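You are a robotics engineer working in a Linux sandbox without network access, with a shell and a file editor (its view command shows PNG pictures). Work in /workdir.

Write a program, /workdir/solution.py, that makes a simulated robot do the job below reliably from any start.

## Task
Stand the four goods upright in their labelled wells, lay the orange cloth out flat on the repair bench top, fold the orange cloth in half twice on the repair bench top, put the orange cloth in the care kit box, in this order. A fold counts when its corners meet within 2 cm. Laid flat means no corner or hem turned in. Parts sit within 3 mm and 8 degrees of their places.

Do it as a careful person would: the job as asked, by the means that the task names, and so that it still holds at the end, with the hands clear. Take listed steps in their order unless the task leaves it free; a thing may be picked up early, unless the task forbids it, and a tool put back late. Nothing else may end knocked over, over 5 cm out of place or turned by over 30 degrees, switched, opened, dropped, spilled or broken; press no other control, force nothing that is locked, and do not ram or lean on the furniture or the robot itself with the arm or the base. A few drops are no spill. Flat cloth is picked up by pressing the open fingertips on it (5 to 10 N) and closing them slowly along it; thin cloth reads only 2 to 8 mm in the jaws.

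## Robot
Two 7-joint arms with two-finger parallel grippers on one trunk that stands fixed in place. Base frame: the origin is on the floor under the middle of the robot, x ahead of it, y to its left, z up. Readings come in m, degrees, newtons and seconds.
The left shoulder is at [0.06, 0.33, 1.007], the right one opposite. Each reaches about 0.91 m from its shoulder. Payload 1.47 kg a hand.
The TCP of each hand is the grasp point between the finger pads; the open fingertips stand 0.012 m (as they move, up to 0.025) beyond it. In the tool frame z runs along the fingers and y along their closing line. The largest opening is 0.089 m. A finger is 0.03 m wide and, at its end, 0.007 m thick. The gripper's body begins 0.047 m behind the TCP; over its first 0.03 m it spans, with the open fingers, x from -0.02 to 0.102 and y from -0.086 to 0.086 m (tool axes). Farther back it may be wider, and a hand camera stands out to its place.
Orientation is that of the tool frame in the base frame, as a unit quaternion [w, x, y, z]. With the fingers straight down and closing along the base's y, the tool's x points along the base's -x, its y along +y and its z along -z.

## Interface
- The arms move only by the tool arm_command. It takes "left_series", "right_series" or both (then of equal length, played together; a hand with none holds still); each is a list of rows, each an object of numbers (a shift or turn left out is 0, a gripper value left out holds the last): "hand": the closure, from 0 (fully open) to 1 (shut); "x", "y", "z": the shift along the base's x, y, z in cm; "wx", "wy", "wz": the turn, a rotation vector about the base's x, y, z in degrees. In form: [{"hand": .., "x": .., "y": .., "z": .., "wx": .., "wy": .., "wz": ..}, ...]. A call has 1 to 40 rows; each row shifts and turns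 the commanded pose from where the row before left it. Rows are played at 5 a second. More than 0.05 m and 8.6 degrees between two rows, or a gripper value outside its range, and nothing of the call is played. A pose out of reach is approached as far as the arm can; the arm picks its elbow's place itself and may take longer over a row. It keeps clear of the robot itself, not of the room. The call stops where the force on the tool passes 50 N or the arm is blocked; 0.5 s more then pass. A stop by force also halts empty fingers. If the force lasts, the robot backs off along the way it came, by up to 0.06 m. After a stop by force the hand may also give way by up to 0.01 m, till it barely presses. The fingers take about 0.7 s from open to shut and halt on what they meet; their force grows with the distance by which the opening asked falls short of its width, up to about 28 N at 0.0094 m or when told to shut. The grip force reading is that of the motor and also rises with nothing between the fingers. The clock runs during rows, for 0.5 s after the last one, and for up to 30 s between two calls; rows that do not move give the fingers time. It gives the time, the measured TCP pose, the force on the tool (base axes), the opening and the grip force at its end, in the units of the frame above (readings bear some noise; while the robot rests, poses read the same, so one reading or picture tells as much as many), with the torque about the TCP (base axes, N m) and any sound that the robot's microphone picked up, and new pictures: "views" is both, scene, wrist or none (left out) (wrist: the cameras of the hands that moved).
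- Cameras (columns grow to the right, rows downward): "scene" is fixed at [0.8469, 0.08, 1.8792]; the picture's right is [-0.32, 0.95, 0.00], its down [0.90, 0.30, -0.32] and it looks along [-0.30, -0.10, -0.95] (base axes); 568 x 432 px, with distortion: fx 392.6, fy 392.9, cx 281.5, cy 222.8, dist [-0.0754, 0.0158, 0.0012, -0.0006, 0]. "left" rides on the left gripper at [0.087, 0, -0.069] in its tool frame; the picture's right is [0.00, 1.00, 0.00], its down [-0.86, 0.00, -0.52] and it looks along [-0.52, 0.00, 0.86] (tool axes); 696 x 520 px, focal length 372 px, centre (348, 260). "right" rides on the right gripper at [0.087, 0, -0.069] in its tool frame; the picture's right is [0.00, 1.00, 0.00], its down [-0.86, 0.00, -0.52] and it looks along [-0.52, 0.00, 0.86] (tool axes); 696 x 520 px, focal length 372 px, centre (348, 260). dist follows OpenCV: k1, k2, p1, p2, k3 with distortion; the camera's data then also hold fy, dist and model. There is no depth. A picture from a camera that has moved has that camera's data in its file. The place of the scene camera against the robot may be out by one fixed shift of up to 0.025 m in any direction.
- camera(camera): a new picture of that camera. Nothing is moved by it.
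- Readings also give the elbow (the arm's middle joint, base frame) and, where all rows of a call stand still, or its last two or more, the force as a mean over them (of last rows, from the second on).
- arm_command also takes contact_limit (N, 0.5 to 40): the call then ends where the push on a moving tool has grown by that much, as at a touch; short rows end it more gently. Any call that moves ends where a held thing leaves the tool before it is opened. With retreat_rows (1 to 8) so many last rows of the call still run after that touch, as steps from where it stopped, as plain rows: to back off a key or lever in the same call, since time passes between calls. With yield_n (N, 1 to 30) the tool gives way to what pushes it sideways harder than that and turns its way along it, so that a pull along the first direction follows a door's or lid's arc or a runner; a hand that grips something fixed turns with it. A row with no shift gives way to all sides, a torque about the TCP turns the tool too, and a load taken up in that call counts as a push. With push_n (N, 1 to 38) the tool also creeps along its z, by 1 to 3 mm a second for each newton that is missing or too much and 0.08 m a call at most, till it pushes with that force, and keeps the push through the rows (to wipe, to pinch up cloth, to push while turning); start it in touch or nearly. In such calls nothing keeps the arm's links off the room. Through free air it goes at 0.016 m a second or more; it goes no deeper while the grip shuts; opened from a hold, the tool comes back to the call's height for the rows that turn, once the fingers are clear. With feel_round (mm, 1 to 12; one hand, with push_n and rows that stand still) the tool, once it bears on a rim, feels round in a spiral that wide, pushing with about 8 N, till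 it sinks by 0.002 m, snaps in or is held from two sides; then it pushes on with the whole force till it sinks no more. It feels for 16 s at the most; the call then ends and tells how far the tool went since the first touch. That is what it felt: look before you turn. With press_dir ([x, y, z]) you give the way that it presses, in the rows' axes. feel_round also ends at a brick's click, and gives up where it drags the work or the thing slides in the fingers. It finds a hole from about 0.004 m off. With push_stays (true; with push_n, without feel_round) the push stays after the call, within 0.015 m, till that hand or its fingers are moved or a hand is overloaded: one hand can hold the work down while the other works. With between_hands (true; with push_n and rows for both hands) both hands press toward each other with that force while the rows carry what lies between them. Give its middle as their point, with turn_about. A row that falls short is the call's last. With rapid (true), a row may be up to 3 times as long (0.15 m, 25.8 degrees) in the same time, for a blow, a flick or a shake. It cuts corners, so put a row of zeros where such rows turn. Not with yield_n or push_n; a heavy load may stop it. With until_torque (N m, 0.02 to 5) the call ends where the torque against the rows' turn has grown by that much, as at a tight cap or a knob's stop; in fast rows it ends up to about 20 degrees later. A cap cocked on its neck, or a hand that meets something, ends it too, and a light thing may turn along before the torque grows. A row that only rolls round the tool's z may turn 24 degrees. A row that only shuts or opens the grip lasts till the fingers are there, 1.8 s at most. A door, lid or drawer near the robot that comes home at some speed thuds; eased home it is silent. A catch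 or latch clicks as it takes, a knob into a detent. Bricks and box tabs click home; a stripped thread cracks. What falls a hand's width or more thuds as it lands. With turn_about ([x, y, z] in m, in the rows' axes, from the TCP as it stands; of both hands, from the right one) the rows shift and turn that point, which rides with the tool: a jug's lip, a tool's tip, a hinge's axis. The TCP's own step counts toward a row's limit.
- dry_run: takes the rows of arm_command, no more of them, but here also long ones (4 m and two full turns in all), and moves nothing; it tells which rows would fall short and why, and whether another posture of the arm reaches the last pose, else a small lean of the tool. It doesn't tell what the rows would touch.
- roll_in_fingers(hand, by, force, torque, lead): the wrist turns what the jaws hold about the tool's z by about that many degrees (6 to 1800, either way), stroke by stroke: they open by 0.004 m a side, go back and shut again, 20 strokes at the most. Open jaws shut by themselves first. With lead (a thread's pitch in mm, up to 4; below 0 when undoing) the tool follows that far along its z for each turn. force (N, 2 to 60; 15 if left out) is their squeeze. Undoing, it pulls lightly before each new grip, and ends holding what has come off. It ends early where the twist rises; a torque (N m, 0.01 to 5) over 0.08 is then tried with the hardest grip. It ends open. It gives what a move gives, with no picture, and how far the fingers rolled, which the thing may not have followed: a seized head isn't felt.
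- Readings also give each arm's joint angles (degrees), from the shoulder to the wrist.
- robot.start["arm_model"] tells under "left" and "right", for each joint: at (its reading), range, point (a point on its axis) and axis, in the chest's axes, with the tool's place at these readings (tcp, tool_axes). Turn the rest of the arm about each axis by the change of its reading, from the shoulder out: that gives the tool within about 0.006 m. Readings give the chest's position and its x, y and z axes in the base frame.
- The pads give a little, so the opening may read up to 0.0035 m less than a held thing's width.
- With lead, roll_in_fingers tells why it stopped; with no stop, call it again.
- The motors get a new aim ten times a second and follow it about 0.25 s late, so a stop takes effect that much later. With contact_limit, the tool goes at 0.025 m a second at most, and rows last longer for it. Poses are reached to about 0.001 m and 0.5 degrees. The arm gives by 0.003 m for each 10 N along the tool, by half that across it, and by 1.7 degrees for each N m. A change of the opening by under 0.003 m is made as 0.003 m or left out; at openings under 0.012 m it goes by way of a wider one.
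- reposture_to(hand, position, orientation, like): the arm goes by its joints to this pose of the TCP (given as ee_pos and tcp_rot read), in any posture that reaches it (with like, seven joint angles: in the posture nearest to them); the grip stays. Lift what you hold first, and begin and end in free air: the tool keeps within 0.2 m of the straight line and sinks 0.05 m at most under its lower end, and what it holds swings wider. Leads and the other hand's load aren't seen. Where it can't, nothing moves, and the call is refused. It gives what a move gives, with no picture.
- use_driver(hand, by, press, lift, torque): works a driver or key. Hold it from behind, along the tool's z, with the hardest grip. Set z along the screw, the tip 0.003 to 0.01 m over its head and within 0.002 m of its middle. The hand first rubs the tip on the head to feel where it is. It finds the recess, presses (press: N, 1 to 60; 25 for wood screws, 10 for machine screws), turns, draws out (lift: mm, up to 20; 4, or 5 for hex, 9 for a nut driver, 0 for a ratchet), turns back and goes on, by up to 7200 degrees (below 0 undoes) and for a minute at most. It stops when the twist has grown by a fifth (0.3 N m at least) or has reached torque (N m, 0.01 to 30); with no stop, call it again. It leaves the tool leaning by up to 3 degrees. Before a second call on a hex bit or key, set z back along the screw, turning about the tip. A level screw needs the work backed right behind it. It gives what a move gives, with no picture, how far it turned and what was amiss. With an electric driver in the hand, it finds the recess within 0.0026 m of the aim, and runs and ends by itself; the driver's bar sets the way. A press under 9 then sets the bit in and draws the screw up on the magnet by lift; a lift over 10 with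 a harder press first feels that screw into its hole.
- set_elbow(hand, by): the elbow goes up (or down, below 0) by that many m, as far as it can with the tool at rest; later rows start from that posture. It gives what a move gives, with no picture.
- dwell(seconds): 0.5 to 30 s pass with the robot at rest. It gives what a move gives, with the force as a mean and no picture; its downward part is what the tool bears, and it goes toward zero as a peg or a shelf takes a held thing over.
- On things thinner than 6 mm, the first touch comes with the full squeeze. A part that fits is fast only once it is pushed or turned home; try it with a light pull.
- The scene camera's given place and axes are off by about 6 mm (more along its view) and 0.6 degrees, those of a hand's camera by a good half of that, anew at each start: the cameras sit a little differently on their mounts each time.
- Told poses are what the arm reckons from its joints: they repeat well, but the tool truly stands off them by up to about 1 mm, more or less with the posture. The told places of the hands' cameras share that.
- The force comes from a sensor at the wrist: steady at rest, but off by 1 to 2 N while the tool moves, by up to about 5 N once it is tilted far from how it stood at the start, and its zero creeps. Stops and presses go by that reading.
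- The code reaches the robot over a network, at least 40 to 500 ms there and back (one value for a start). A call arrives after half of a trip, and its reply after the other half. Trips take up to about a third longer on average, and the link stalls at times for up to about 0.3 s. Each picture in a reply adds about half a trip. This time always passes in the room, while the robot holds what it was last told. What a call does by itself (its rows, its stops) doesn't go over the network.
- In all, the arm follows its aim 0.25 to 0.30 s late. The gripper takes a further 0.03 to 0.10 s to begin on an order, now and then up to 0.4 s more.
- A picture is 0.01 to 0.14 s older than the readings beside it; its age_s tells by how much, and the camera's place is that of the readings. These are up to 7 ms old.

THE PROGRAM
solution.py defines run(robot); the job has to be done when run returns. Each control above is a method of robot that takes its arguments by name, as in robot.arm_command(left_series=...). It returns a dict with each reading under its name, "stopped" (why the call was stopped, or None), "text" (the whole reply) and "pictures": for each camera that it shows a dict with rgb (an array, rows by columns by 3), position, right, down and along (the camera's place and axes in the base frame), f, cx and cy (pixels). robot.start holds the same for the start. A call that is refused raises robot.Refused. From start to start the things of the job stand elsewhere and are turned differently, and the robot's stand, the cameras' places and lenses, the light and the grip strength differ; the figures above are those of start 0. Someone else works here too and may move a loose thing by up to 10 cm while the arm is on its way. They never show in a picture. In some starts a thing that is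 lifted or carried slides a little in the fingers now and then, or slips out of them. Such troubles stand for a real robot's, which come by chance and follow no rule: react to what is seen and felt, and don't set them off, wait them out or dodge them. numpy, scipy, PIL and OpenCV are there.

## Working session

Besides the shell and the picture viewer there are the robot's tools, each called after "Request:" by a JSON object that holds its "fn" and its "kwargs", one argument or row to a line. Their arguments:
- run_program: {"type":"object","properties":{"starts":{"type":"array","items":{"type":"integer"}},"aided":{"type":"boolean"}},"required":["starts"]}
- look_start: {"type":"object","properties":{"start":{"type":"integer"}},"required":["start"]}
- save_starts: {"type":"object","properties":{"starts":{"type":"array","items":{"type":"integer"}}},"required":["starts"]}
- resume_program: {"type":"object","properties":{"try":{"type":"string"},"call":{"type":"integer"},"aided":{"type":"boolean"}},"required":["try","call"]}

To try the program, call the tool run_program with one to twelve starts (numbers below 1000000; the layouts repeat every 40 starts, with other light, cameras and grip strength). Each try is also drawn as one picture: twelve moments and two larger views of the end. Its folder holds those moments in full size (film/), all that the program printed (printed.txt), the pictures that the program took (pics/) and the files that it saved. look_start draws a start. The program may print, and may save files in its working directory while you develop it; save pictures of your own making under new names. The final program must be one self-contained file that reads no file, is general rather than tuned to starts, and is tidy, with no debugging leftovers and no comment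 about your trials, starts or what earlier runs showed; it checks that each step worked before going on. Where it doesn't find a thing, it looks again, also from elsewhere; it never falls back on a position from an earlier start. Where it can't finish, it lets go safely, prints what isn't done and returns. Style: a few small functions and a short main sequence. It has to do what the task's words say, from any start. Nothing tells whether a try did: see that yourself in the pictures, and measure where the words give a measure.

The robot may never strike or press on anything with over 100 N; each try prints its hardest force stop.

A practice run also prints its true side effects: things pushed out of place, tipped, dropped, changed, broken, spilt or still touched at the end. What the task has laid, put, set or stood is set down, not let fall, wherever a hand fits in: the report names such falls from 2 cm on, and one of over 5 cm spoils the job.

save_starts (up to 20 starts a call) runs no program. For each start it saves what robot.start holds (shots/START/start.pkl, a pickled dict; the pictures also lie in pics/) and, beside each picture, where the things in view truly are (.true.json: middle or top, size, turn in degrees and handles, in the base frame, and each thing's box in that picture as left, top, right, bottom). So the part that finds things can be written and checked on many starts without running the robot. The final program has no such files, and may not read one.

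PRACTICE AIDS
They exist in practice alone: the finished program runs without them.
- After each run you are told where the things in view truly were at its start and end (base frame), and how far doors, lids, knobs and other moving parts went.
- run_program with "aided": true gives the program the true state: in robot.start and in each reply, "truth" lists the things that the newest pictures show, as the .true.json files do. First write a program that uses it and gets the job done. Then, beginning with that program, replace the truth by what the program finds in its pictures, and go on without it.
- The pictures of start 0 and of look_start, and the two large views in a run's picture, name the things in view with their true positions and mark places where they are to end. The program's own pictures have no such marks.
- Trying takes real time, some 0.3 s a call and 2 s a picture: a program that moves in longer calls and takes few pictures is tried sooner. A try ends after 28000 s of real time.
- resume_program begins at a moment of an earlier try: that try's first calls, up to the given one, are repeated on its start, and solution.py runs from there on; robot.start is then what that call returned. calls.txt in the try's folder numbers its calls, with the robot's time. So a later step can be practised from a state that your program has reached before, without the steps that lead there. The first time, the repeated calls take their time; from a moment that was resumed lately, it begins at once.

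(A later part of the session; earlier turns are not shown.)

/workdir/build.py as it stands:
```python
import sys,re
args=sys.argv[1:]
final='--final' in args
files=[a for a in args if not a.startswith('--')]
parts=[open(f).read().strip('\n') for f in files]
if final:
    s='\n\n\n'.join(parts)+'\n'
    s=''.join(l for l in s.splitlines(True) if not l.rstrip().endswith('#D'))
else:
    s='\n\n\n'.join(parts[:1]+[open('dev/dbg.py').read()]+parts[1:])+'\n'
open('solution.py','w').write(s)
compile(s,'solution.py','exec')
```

```bash
cd /workdir && ls && cat b.sh && ls src dev | head -100 && wc -l src/*
```

```text
b.sh
build.py
dev
last.sh
pics
runs
shots
solution.py
src
start0
v
#!/bin/sh
cd /workdir && python3 build.py src/core.py src/see.py src/goods.py src/cloth.py src/main.py "$@"
dev:
__pycache__
base0.py
cl0.py
cloth_v10.py
cloth_v2.py
cloth_v3.py
cloth_v4.py
cloth_v5.py
cloth_v6.py
cloth_v7.py
cloth_v8.py
cloth_v9.py
col.py
d14.py
dbg.py
e1.py
e10.py
e11.py
e12.py
e13.py
e14.py
e15.py
e16.py
e17.py
e18.py
e19.py
e2.py
e20.py
e21.py
e22.py
e23.py
e24.py
e25.py
e26.py
e27.py
e28.py
e29.py
e3.py
e30.py
e31.py
e4.py
e5.py
e6.py
e7.py
e8.py
e9.py
ed.py
final_v10.py
gap.py
goods_v7.py
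goods_v8.py
goods_v9.py
kin.py
lg.py
lk.py
main_v9.py
mos.py
off.py
params.txt
r1.py
r2.py
sm.py
summ.py
t1.py
t2.py
t3.py
t4.py
t5.py
t6.py
t7.py
t8.py
tr.py
util.py
x1.py
x2.py
x3.py
x4.py
xlib.py

src:
cloth.py
core.py
goods.py
main.py
see.py
  619 src/cloth.py
  313 src/core.py
  311 src/goods.py
   47 src/main.py
  184 src/see.py
 1474 total
```

```bash
cd /workdir && cat src/core.py src/see.py
```

```text
"""Packs a screen care kit: four goods into their wells, then the cloth, laid flat and folded twice, into the box.

Everything is found with the hand cameras. The right hand passes each good across the bench and the left one
sets it in its well. The cloth is opened by drawing it over the bench's front edge; to fold and to carry it,
a side is slid over that edge and gripped flat, which takes all layers and leaves no crease.
"""
from contextlib import suppress
from itertools import product

import cv2
import numpy as np
from scipy.ndimage import map_coordinates
from scipy.optimize import least_squares
from scipy.spatial.transform import Rotation as Rot

HANDS = ('left', 'right')
OTHER = {'left': 'right', 'right': 'left'}
SIGN = {'left': 1, 'right': -1}
UP = np.array([0.0, 0.0, 1.0])
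FINGERS_DOWN = np.diag([1.0, -1.0, -1.0])
OPEN = 0.089        # largest opening of the jaws
TIP = 0.025         # from the TCP to the ends of the nearly shut fingers
BENCH_Z = 0.76
FRONT, BACK = 0.475, 0.87   # the edges of the bench top


class Trouble(Exception):
    """A step did not go as planned."""


# ---------------------------------------------------------------- geometry

def unit(v):
    return np.asarray(v, float) / max(np.linalg.norm(v), 1e-9)


def wrap(degrees, period=360):
    return (degrees + period / 2) % period - period / 2


def bearing(v):
    return float(np.degrees(np.arctan2(v[1], v[0])))


def heading(degrees):
    return np.array([np.cos(np.radians(degrees)), np.sin(np.radians(degrees))])


def above(xy, height):
    return np.array([xy[0], xy[1], BENCH_Z + height])


def turn(rotvec):
    return cv2.Rodrigues(np.radians(np.array(rotvec, float)))[0]


def fingertip(opening):
    """How far the fingertips stand beyond the TCP."""
    return np.sqrt(0.055 ** 2 - (opening / 2 - 0.009) ** 2) - 0.03


def climb(score, start, steps, halvings):
    """Coordinate search for the highest score; returns it with its parameters."""
    best, place = score(start), np.array(start, float)
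    for size in 0.5 ** np.arange(halvings + 1):
        before = -np.inf
        while best > before:
            before = best
            for step in size * np.r_[steps, -steps]:
                while (value := score(place + step)) > best:
                    best, place = value, place + step
    return best, place


def attitude(yaw, lean=(0.0, 0.0)):
    """Tool axes: camera on the side `yaw`, fingers swung from straight down toward the level vector `lean`."""
    return turn([lean[1], -lean[0], 0]) @ turn(UP * yaw) @ FINGERS_DOWN


def yaw_and_lean(axes):
    lean = unit(axes[:2, 2]) * np.degrees(np.arccos(np.clip(-axes[2, 2], -1, 1)))
    return bearing(turn([-lean[1], lean[0], 0]) @ axes[:, 0]), lean


# ---------------------------------------------------------------- pictures

def project(pic, points):
    d = np.asarray(points, float) - pic['position']
    depth = np.maximum(d @ pic['along'], 1e-3)
    x, y = d @ pic['right'] / depth, d @ pic['down'] / depth
    if 'dist' in pic:
        k1, k2, p1, p2, k3 = pic['dist']
        r = x * x + y * y
        s = 1 + r * (k1 + r * (k2 + r * k3))
        x, y = x * s + 2 * p1 * x * y + p2 * (r + 2 * x * x), y * s + p1 * (r + 2 * y * y) + 2 * p2 * x * y
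    return np.stack([pic['cx'] + pic['f'] * x, pic['cy'] + pic.get('fy', pic['f']) * y], -1)


def remounted(pic, error):
    """The picture with its camera shifted along its own axes and rolled about its view."""
    axes = np.array([pic['right'], pic['down'], pic['along']]).T
    right, down, _ = (axes @ turn(UP * error[3])).T
    return dict(pic, position=pic['position'] + axes @ error[:3], right=right, down=down)


class Plan:
    """A picture redrawn as a map of a level plane; rows run along x, columns along y."""

    def __init__(self, pic, low, high, height=0.0, step=0.001):
        self.low, self.step = np.array(low, float), step
        x, y = np.meshgrid(np.arange(low[0], high[0], step), np.arange(low[1], high[1], step), indexing='ij')
        self.uv = project(pic, np.stack([x, y, np.full_like(x, BENCH_Z + height)], -1)).astype(np.float32)
        self.rgb = self.redraw(pic['rgb'])

    def redraw(self, image):
        return cv2.remap(image, self.uv[..., 0], self.uv[..., 1], cv2.INTER_LINEAR)

    def shade(self, blur):
        return cv2.GaussianBlur(np.log1p(np.float32(self.rgb[..., 1])), (0, 0), blur)

    def place(self, pixels):
        return self.low + np.asarray(pixels, float)[..., ::-1] * self.step


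def balanced(pic):
    """The picture without its colour cast, judged by the dark grey of the bench top."""
    seen = Plan(pic, (0.5, -0.6), (0.85, 0.7), step=0.005).rgb.reshape(-1, 3).astype(float)
    seen = seen[seen.min(1) > 15]
    if len(seen) < 500:
        return pic['rgb']
    grey = seen[seen.max(1) <= np.percentile(seen.max(1), 30)]
    gain = np.clip([1.015, 1, 1.09] / np.median(grey / grey[:, 1:2], 0), 0.88, 1.12)
    return np.clip(pic['rgb'] * np.where(pic['rgb'] < 250, gain, 1), 0, 255).astype(np.uint8)


def colour_mask(rgb, name):
    """Where the picture has that colour. Glare shifts warm hues to yellow, but keeps their ratio of blue to green."""
    rgb = cv2.GaussianBlur(rgb.astype(np.float32) / 255, (0, 0), 0.7)
    hue, saturation, value = cv2.split(cv2.cvtColor(rgb, cv2.COLOR_RGB2HSV))
    pale, glare = rgb[..., 2] / (rgb[..., 1] + 1e-6), value > 0.95
    amid_orange = cv2.blur(np.float32((abs(hue - 22) < 14) & (saturation > 0.47)), (61, 61)) > 0.05
    low, high, test = {
        'orange': (8, 31 + 31 * glare, np.where(glare, pale < 0.66, (saturation > 0.47) & (value > 0.2))),
        'yellow': (43, 66, pale < np.where(amid_orange, 0.4, 0.58)),
        'wood': (30, 62, (pale > 0.62) & (saturation > 0.13) & (value > 0.35)),
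        'red': (-14, 14, saturation > 0.4),
        'green': (100, 170, saturation > 0.3),
        'blue': (178, 226, (saturation > 0.42) & (value > 0.22))}[name]
    return (((hue - low) % 360 < high - low) & (value > 0.14) & test).astype(np.uint8)


def disc(size):
    return cv2.getStructuringElement(cv2.MORPH_ELLIPSE, (size, size))


def outlines(mask):
    found = cv2.findContours(mask, cv2.RETR_EXTERNAL, cv2.CHAIN_APPROX_NONE)[0]
    return [c[:, 0] for c in sorted(found, key=cv2.contourArea, reverse=True)]


def area(polygon):
    return cv2.contourArea(np.asarray(polygon, np.float32))


# ---------------------------------------------------------------- arms

class Rig:
    """The robot with its newest readings, moved by absolute poses."""

    def __init__(self, robot):
        self.robot, self.last = robot, robot.start
        chest = np.array(robot.start['chest position'])
        self.shoulder = {h: chest + robot.start['arm_model'][h]['point'][0] for h in HANDS}
        self.rest = {h: (self.shoulder[h] + [0.35, 0.13 * SIGN[h], 0.05], attitude(0, (5, 0))) for h in HANDS}
        self.mount = {h: np.zeros(4) for h in HANDS}
        self.closure = dict.fromkeys(HANDS, 0)

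    def pose(self, hand):
        w, x, y, z = self.last[hand + '_tcp_rot']
        return np.array(self.last[hand + '_ee_pos']), Rot.from_quat([x, y, z, w]).as_matrix()

    def tip(self, hand):
        position, axes = self.pose(hand)
        return position + TIP * axes[:, 2]

    def yaw(self, hand):
        return self.unwound(hand, *self.pose(hand))[3]

    def twist(self, hand):
        return np.abs(self.last[hand + '_joint angles'][:5:2]).max()

    def opening(self, hand):
        return self.last[hand + '_opening']

    def holds(self, hand):
        return self.closure[hand] == 1 and self.opening(hand) > 0.0005

    def force(self, hand):
        return np.array(self.last[hand + '_ft_force'])

    def azimuth(self, hand, point):
        return bearing(np.asarray(point)[:2] - self.shoulder[hand][:2])

    def stretch(self, hand, position, axes):
        """How far the arm is extended in this pose; 1 is straight."""
        wrist = position - 0.247 * axes[:, 2] - self.shoulder[hand]
        along = wrist @ axes[:, 2]
        return np.hypot(along, np.linalg.norm(wrist - along * axes[:, 2]) - 0.076) / 0.649

    def reaching(self, hand, tip, yaw, lean=(0.0, 0.0), limit=0.97):
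        """The pose with the fingertips at `tip`, leaning outward no more than the arm's reach demands."""
        outward = heading(self.azimuth(hand, tip))
        for extra in range(62):
            axes = attitude(yaw, np.asarray(lean) + extra * outward)
            position = tip - TIP * axes[:, 2]
            if self.stretch(hand, position, axes) < limit:
                break
        return position, axes

    def unwound(self, hand, position, axes):
        """A pose as x, y, z, yaw, lean; between two of these the last joint never crosses its stop."""
        yaw, lean = yaw_and_lean(axes)
        ahead = self.azimuth(hand, position - 0.247 * axes[:, 2])
        return np.r_[position, ahead + wrap(yaw - ahead), lean]

    def command(self, series, **options):
        self.last = self.robot.arm_command(**{h + '_series': rows for h, rows in series.items()}, **options)
        self.closure.update({h: row['hand'] for h, rows in series.items() for row in rows if 'hand' in row})
        trace(self, series, options)  #D
        return self.last['stopped']

    def rows(self, paths, step):
        """Rows that take each hand through its poses, all hands in step, easing in and out."""
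        knots = {h: np.array([self.unwound(h, *p) for p in [self.pose(h), *poses]]) for h, poses in paths.items()}
        legs = np.array([np.diff(k, axis=0) for k in knots.values()])
        cost = np.maximum(np.linalg.norm(legs[..., :3], axis=2) / step,
                          np.linalg.norm(legs[..., 3:], axis=2) / 7.0).max(0) + 1e-6
        marks = np.r_[0, np.cumsum(cost)]
        pace = np.r_[0.3, 0.7, np.ones(int(np.ceil(marks[-1] - 2))), 0.7, 0.3] if marks[-1] > 1 else np.ones(2)
        times = np.r_[0, np.cumsum(pace)] / pace.sum() * marks[-1]
        series = {}
        for hand, k in knots.items():
            way = np.stack([np.interp(times, marks, column) for column in k.T], 1)
            axes = Rot.from_matrix([attitude(w[3], w[4:]) for w in way])
            steps = np.c_[100 * np.diff(way[:, :3], axis=0), (axes[1:] * axes[:-1].inv()).as_rotvec(degrees=True)]
            series[hand] = steps
        parts = np.ceil(np.max([np.linalg.norm(s[:, 3:], axis=1) for s in series.values()], 0) / 8.5 + 1e-9).astype(int)
        return {h: [dict(zip(('x', 'y', 'z', 'wx', 'wy', 'wz'), map(float, row)))
                    for row in np.repeat(s / parts[:, None], parts, 0)] for h, s in series.items()}

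    def move(self, paths, step=0.045, opening=None, slack=0.012, **options):
        """Takes each hand in `paths` through its list of poses; tells whether a touch that was asked for ended it."""
        series = self.rows(paths, step)
        if opening is not None:
            for rows in series.values():
                rows[0]['hand'] = closure(opening)
        for first in range(0, max(map(len, series.values())), 40):
            stopped = self.command({h: rows[first:first + 40] for h, rows in series.items()}, **options)
            if stopped and 'as was asked' in stopped:
                return True
            if stopped:
                raise Trouble(stopped)
        if any(np.linalg.norm(self.pose(h)[0] - poses[-1][0]) > slack for h, poses in paths.items()):
            raise Trouble('a pose is out of reach')
        return False

    def view(self, hand, xy, height, yaw, lean=0, opening=OPEN):
        """A picture with the fingertips at a height over a place, leaning toward the camera's side."""
        self.park(OTHER[hand])
        self.move({hand: [self.reaching(hand, above(xy, height), yaw, lean * heading(yaw))]}, opening=opening, slack=0.1)
        return self.picture(hand)

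    def raised(self, hand, pose, height):
        """The pose with its fingertips at least that high."""
        tip = pose[0] + TIP * pose[1][:, 2]
        return self.reaching(hand, above(tip, max(height, tip[2] - BENCH_Z)), *yaw_and_lean(pose[1]))

    def shift(self, hand, by, **options):
        position, axes = self.pose(hand)
        return self.move({hand: [(position + by, axes)]}, **options)

    def park(self, *hands):
        away = [h for h in hands if np.linalg.norm(self.pose(h)[0] - self.rest[h][0]) > 0.01]
        if away:
            self.move({h: [self.raised(h, self.pose(h), 0.14), self.rest[h]] for h in away}, slack=np.inf)
        for hand in away:
            if self.twist(hand) > 45:
                self.untwist(hand)

    def untwist(self, hand):
        """Goes to the rest pose with the camera on the far side and the joints in the middle of their range."""
        position, axes = self.rest[hand]
        x, y, z, w = Rot.from_matrix(axes).as_quat()
        with suppress(self.robot.Refused):
            self.last = self.robot.reposture_to(hand=hand, position=position.tolist(), orientation=[w, x, y, z],
                                                like=[0, -17, 0, 125, 0, 55, 0])
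        log('untwist', hand, self.last[hand + '_joint angles'])  #D

    def grip(self, hands, opening, rows=3):
        self.command({h: [{'hand': closure(opening)}] + [{}] * (rows - 1) for h in hands})

    def picture(self, hand):
        pic = dict(self.robot.camera(camera=hand)['pictures'][hand])
        return remounted(dict(pic, rgb=balanced(pic)), self.mount[hand])


def nearer_hand(y):
    return 'left' if y > 0 else 'right'


def closure(opening):
    return float(np.clip(1 - opening / OPEN, 0, 1))

# ---------------------------------------------------------------- seeing the box

BOX = np.array([0.139, 0.102])   # half its length and width
RIM = 0.026                     # height of its walls and of the foam with the wells
FLOOR = 0.004


def in_box(box, local):
    """From the axes of a box at (x, y, yaw) to the base's."""
    return box[:2] + np.asarray(local) @ turn(UP * box[2])[:2, :2].T


def box_edges():
    """Points on the light and on the dark side of the edges round the foam, in the box's axes."""
    edges = [((0.139, -0.09), (0.139, 0.09), (-1, 0)), ((0.136, -0.09), (0.136, 0.09), (1, 0)),
             ((0.0793, -0.09), (0.0793, 0.09), (-1, 0)),
             ((0.083, 0.102), (0.13, 0.102), (0, -1)), ((0.083, -0.102), (0.13, -0.102), (0, 1)),
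             ((0.083, 0.099), (0.13, 0.099), (0, 1)), ((0.083, -0.099), (0.13, -0.099), (0, -1))]
    return np.array([[np.linspace(a, b, 24) + side * np.array(way) for a, b, way in edges] for side in (0.001, -0.001)])


def rough_box(pic):
    plan = Plan(pic, (0.3, -0.2), (1.0, 0.8), RIM, 0.003)
    light = np.minimum(plan.rgb.min(2), 170).astype(np.float32)
    grid = np.stack(np.meshgrid(*[0.003 * np.arange(-62, 63)] * 2, indexing='ij'), -1)
    guesses = []
    for yaw in range(-60, 61, 2):
        x, y = np.moveaxis(grid @ turn(UP * yaw)[:2, :2], -1, 0)
        inside = np.minimum(BOX[0] - abs(x), BOX[1] - abs(y))
        pattern = np.float32((inside > 0) & ((x < 0.079) | (inside < 0.005)))
        match = cv2.matchTemplate(light, pattern - cv2.GaussianBlur(pattern, (0, 0), 3), cv2.TM_CCORR)
        _, value, _, corner = cv2.minMaxLoc(match)
        guesses.append((value, *plan.place(np.add(corner, 62)), yaw))
    return np.array(max(guesses)[1:])


def find_box(pic, guess):
    """The box's (x, y, yaw) if it is within a few mm of the guess, else None."""
    points, grey = box_edges(), cv2.GaussianBlur(pic['rgb'].min(2).astype(np.float32), (0, 0), 1)

    def contrast(box):
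        uv = project(pic, np.insert(in_box(box, points), 2, BENCH_Z + RIM, -1))
        light, dark = map_coordinates(grey, [uv[..., 1], uv[..., 0]], order=1, cval=np.nan)
        return np.nan_to_num(light - dark)
    shifts = np.arange(-0.0075, 0.008, 0.0015)
    box = max((guess + d for d in product(shifts, shifts, range(-3, 4))), key=lambda b: contrast(b).mean())
    box = climb(lambda b: contrast(b).mean(), box, np.array([[0.001, 0, 0], [0, 0.001, 0], [0, -0.001, 0.5]]), 3)[1]
    sharp = (contrast(box) > 15).mean(1)
    log('box', box, np.round(sharp, 1))  #D
    return box if min(sharp[:3]) > 0.25 and max(sharp[5:]) > 0.4 else None


def calibrate(rig, hand, pic):
    """Works out how the camera sits on its mount from a picture of the fingertips against a light ground."""
    position, axes = rig.pose(hand)
    tips = position + [axes @ (0.0137, side * (rig.opening(hand) / 2 + 0.0045), fingertip(rig.opening(hand))) for side in (-1, 1)]
    seen = []
    for u, v in project(pic, tips).astype(int) - 32:
        grey = cv2.resize(pic['rgb'][v:v + 64, u:u + 64].mean(2), None, fx=4, fy=4)
        dark = outlines((grey < np.percentile(grey, [3, 70]).mean()).astype(np.uint8))[0]
        top = dark[:, 1].min()
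        seen.append([u - 0.375 + dark[dark[:, 1] == top + 12, 0].mean() / 4, v - 0.3 + top / 4])
    error = least_squares(lambda e: (project(remounted(pic, e), tips) - seen).ravel(), np.zeros(4), x_scale=[1, 1, 1, 500]).x
    log('mount', hand, error)  #D
    if np.abs(error * [1, 1, 1, 0.01]).max() < 0.025:
        rig.mount[hand] = rig.mount[hand] + error


# ---------------------------------------------------------------- seeing the goods

class Good:
    """A stack of bands (top, half thickness, half width, in its colour or not) along its own z, foot at 0."""

    def __init__(self, name, colour, bands, grip, well):
        self.name, self.colour, self.grip, self.well = name, colour, grip, np.array([0.1, well])
        self.length, self.round = bands[-1][0], bands[0][1] == bands[0][2]
        self.half = np.array(next(b[1:3] for b in bands if b[0] > grip))
        self.coloured = [b[3] for b in bands]
        ring = np.clip(heading(np.arange(0, 360, 22.5)).T * (1 if self.round else 1.5), -1, 1)
        self.rings = np.array([np.concatenate([np.insert(ring * b[1:3], 2, z, 1) for z in (low, b[0])])
                               for low, b in zip([0] + [b[0] for b in bands], bands)])
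        self.pose = None        # foot and axes, as last seen
        self.hemmed_in = False  # whether the fingers last failed to get round it

    def is_lying(self):
        return self.pose[1][2, 2] < 0.9

    def middle(self):
        return self.pose[0] + self.pose[1][:, 2] * self.length / 2

    def surface(self):
        return self.pose[0] + np.linspace(*np.split(self.rings[:, ::2], 2, 1), 6).reshape(-1, 3) @ self.pose[1].T


def the_goods():
    return [Good('spray', 'blue', [(0.016, 0.014, 0.014, 0), (0.056, 0.014, 0.014, 1), (0.065, 0.014, 0.014, 0),
                                   (0.08, 0.009, 0.009, 0), (0.096, 0.0085, 0.0085, 1)], 0.05, 0.0775),
            Good('tube', 'green', [(0.026, 0.011, 0.011, 1), (0.062, 0.011, 0.011, 0), (0.082, 0.0115, 0.0115, 1)], 0.056, 0.0339),
            Good('brush', 'red', [(0.064, 0.0063, 0.0063, 1), (0.098, 0.007, 0.007, 0)], 0.05, -0.0038),
            Good('squeegee', 'yellow', [(0.058, 0.0025, 0.026, 1), (0.072, 0.0035, 0.0265, 0)], 0.052, -0.0617)]


def likeness(good, views, pose, hidden):
    """How well the good's coloured bands, less its `hidden` foot, cover that colour in the pictures, from 0 to 1."""
    points, common, either = pose[0] + np.maximum(good.rings, (-1, -1, hidden)) @ pose[1].T, 0, 1
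    for pic, mask in views:
        drawn, uv = np.zeros_like(mask), (16 * project(pic, points)).astype(np.int32)
        level = (pic['position'] - pose[0]) @ pose[1][:, 2]
        for k in np.argsort(-abs(good.rings[..., 2].mean(1) - level)):
            cv2.fillConvexPoly(drawn, cv2.convexHull(uv[k]), 255 * good.coloured[k], cv2.LINE_AA, 4)
        common, either = common + cv2.sumElems(cv2.min(drawn, mask))[0], either + cv2.sumElems(cv2.max(drawn, mask))[0]
    return common / either


def cut_out(pic, mask, point):
    size = int(0.085 * pic['f'] / max((point - pic['position']) @ pic['along'], 0.1))
    u, v = np.maximum(project(pic, point).astype(int) - size, 0)
    return dict(pic, cx=pic['cx'] - u, cy=pic['cy'] - v), mask[v:v + 2 * size, u:u + 2 * size].copy()


def fit_good(good, views, seed):
    """The best (likeness, pose) near the point `seed`: standing, sunk in a socket, lying or, failing those, on edge or aslant."""
    sight = np.mean([unit(seed - pic['position']) for pic, _ in views], 0)
    steps = np.diag([0.008, 0.008, 0, 16, 10, 10, 0])    # middle, yaw, pitch, roll, hidden length
    steps[2, :3] = 0.008 * sight

    def pose(p):
        axes = turn(UP * p[3]) @ turn([p[5], 0, 0]) @ turn([0, p[4], 0])
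        return p[:3] - axes[:, 2] * good.length / 2, axes

    def search(start, free, halvings):
        return climb(lambda p: likeness(good, views, pose(p), p[6]) - 3 * abs(p[2] - start[2]), start, steps[free], halvings)

    def best(fits):
        return sorted(fits, key=lambda fit: -fit[0])[:3]

    def at_height(height):
        return seed + sight * (BENCH_Z + height - seed[2]) / sight[2]
    starts = [np.r_[at_height(good.length / 2 + hidden / 4), yaw, 0, 0, hidden]
              for yaw, hidden in product([0] if good.round else [0, 60, -60], [0, 0.02])]
    starts += [np.r_[at_height(good.half[0]), yaw, 90, 0, 0] for yaw in range(0, 360, 60)]
    fits = best(search(p, [0, 1, 2, 3], 4) for _, p in best(search(p, [0, 1, 3], 1) for p in starts))
    fits = best(fits + [search(fits[0][1] + (0, 0, 0, 180, 0, 0, 0), [0, 1, 2, 3], 4)])
    if fits[0][0] < 0.82 and not good.round:
        value, p = search(np.r_[at_height(good.half[1]), fits[0][1][3], 0, 90, 0], [0, 1, 2, 3], 4)
        fits = best(fits + [(value - 0.05, p)])
    if fits[0][0] < 0.75:
        fits += [(value - 0.15, p) for value, p in (search(p, range(6), 3) for _, p in fits)]
    value, p = best(fits)[0]
    return value, pose(p)


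def right_way_round(good, pics, pose):
    """A lying good of one colour looks alike several ways round; its top is told by the brush's ferrule or the squeegee's bluish bar."""
    end = good.rings[0, -1, 2]
    beyond = np.array(list(product([0], good.half[1] * np.linspace(-0.6, 0.6, 9), np.linspace(end + 0.003, good.length + 0.006, 20))))

    def evidence(candidate):
        points = candidate[0] + 0.002 * UP + beyond.reshape(9, 20, 3) @ candidate[1].T
        red, _, blue = np.float32([cv2.remap(p['rgb'], np.float32(project(p, points)), None, cv2.INTER_LINEAR) for p in pics]).T
        return blue.mean(1).std(0).sum() if good.round else ((blue - red) / (blue + red + 20))[:10].clip(0.02, 0.07).mean()
    if len(good.rings) > 2 or pose[1][2, 2] > 0.7:
        return pose
    turned = [pose[1] @ turn([angle, 0, 0]) for angle in range(0, 360, 180 if good.round else 90)]
    return max(((pose[0] + end / 2 * (pose[1] - axes)[:, 2], axes) for axes in turned), key=evidence)


def find_good(good, pics):
    """The good's pose from pictures taken from different sides, or None."""
    masks = [255 * cv2.morphologyEx(colour_mask(p['rgb'], good.colour), cv2.MORPH_CLOSE, disc(5)) for p in pics]
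    heights, layers = (0.01, 0.025, 0.04, 0.055, 0.07), []
    for height in heights:
        plans = [Plan(p, (0.44, -0.7), (0.87, 0.7), height, 0.003) for p in pics]
        shared = np.min([plan.redraw(m) for plan, m in zip(plans, masks)], 0) / 255.0
        layers.append(cv2.GaussianBlur(shared, (0, 0), 3) - cv2.GaussianBlur(shared, (0, 0), 15))
    strength, fits = np.max(layers, 0), [(0.5, None)]
    while strength.max() > 0.1 and len(fits) < 4 and fits[-1][0] < 0.65:
        _, _, _, peak = cv2.minMaxLoc(strength)
        seed = above(plans[0].place(peak), heights[np.argmax([layer[peak[::-1]] for layer in layers])])
        fits.append(fit_good(good, [cut_out(p, m, seed) for p, m in zip(pics, masks)], seed))
        cv2.circle(strength, peak, 18, 0, -1)
    good.score = max([f[0] for f in fits[1:]], default=0)  #D
    pose = max(fits, key=lambda f: f[0])[1]
    return pose and right_way_round(good, pics, pose)
```

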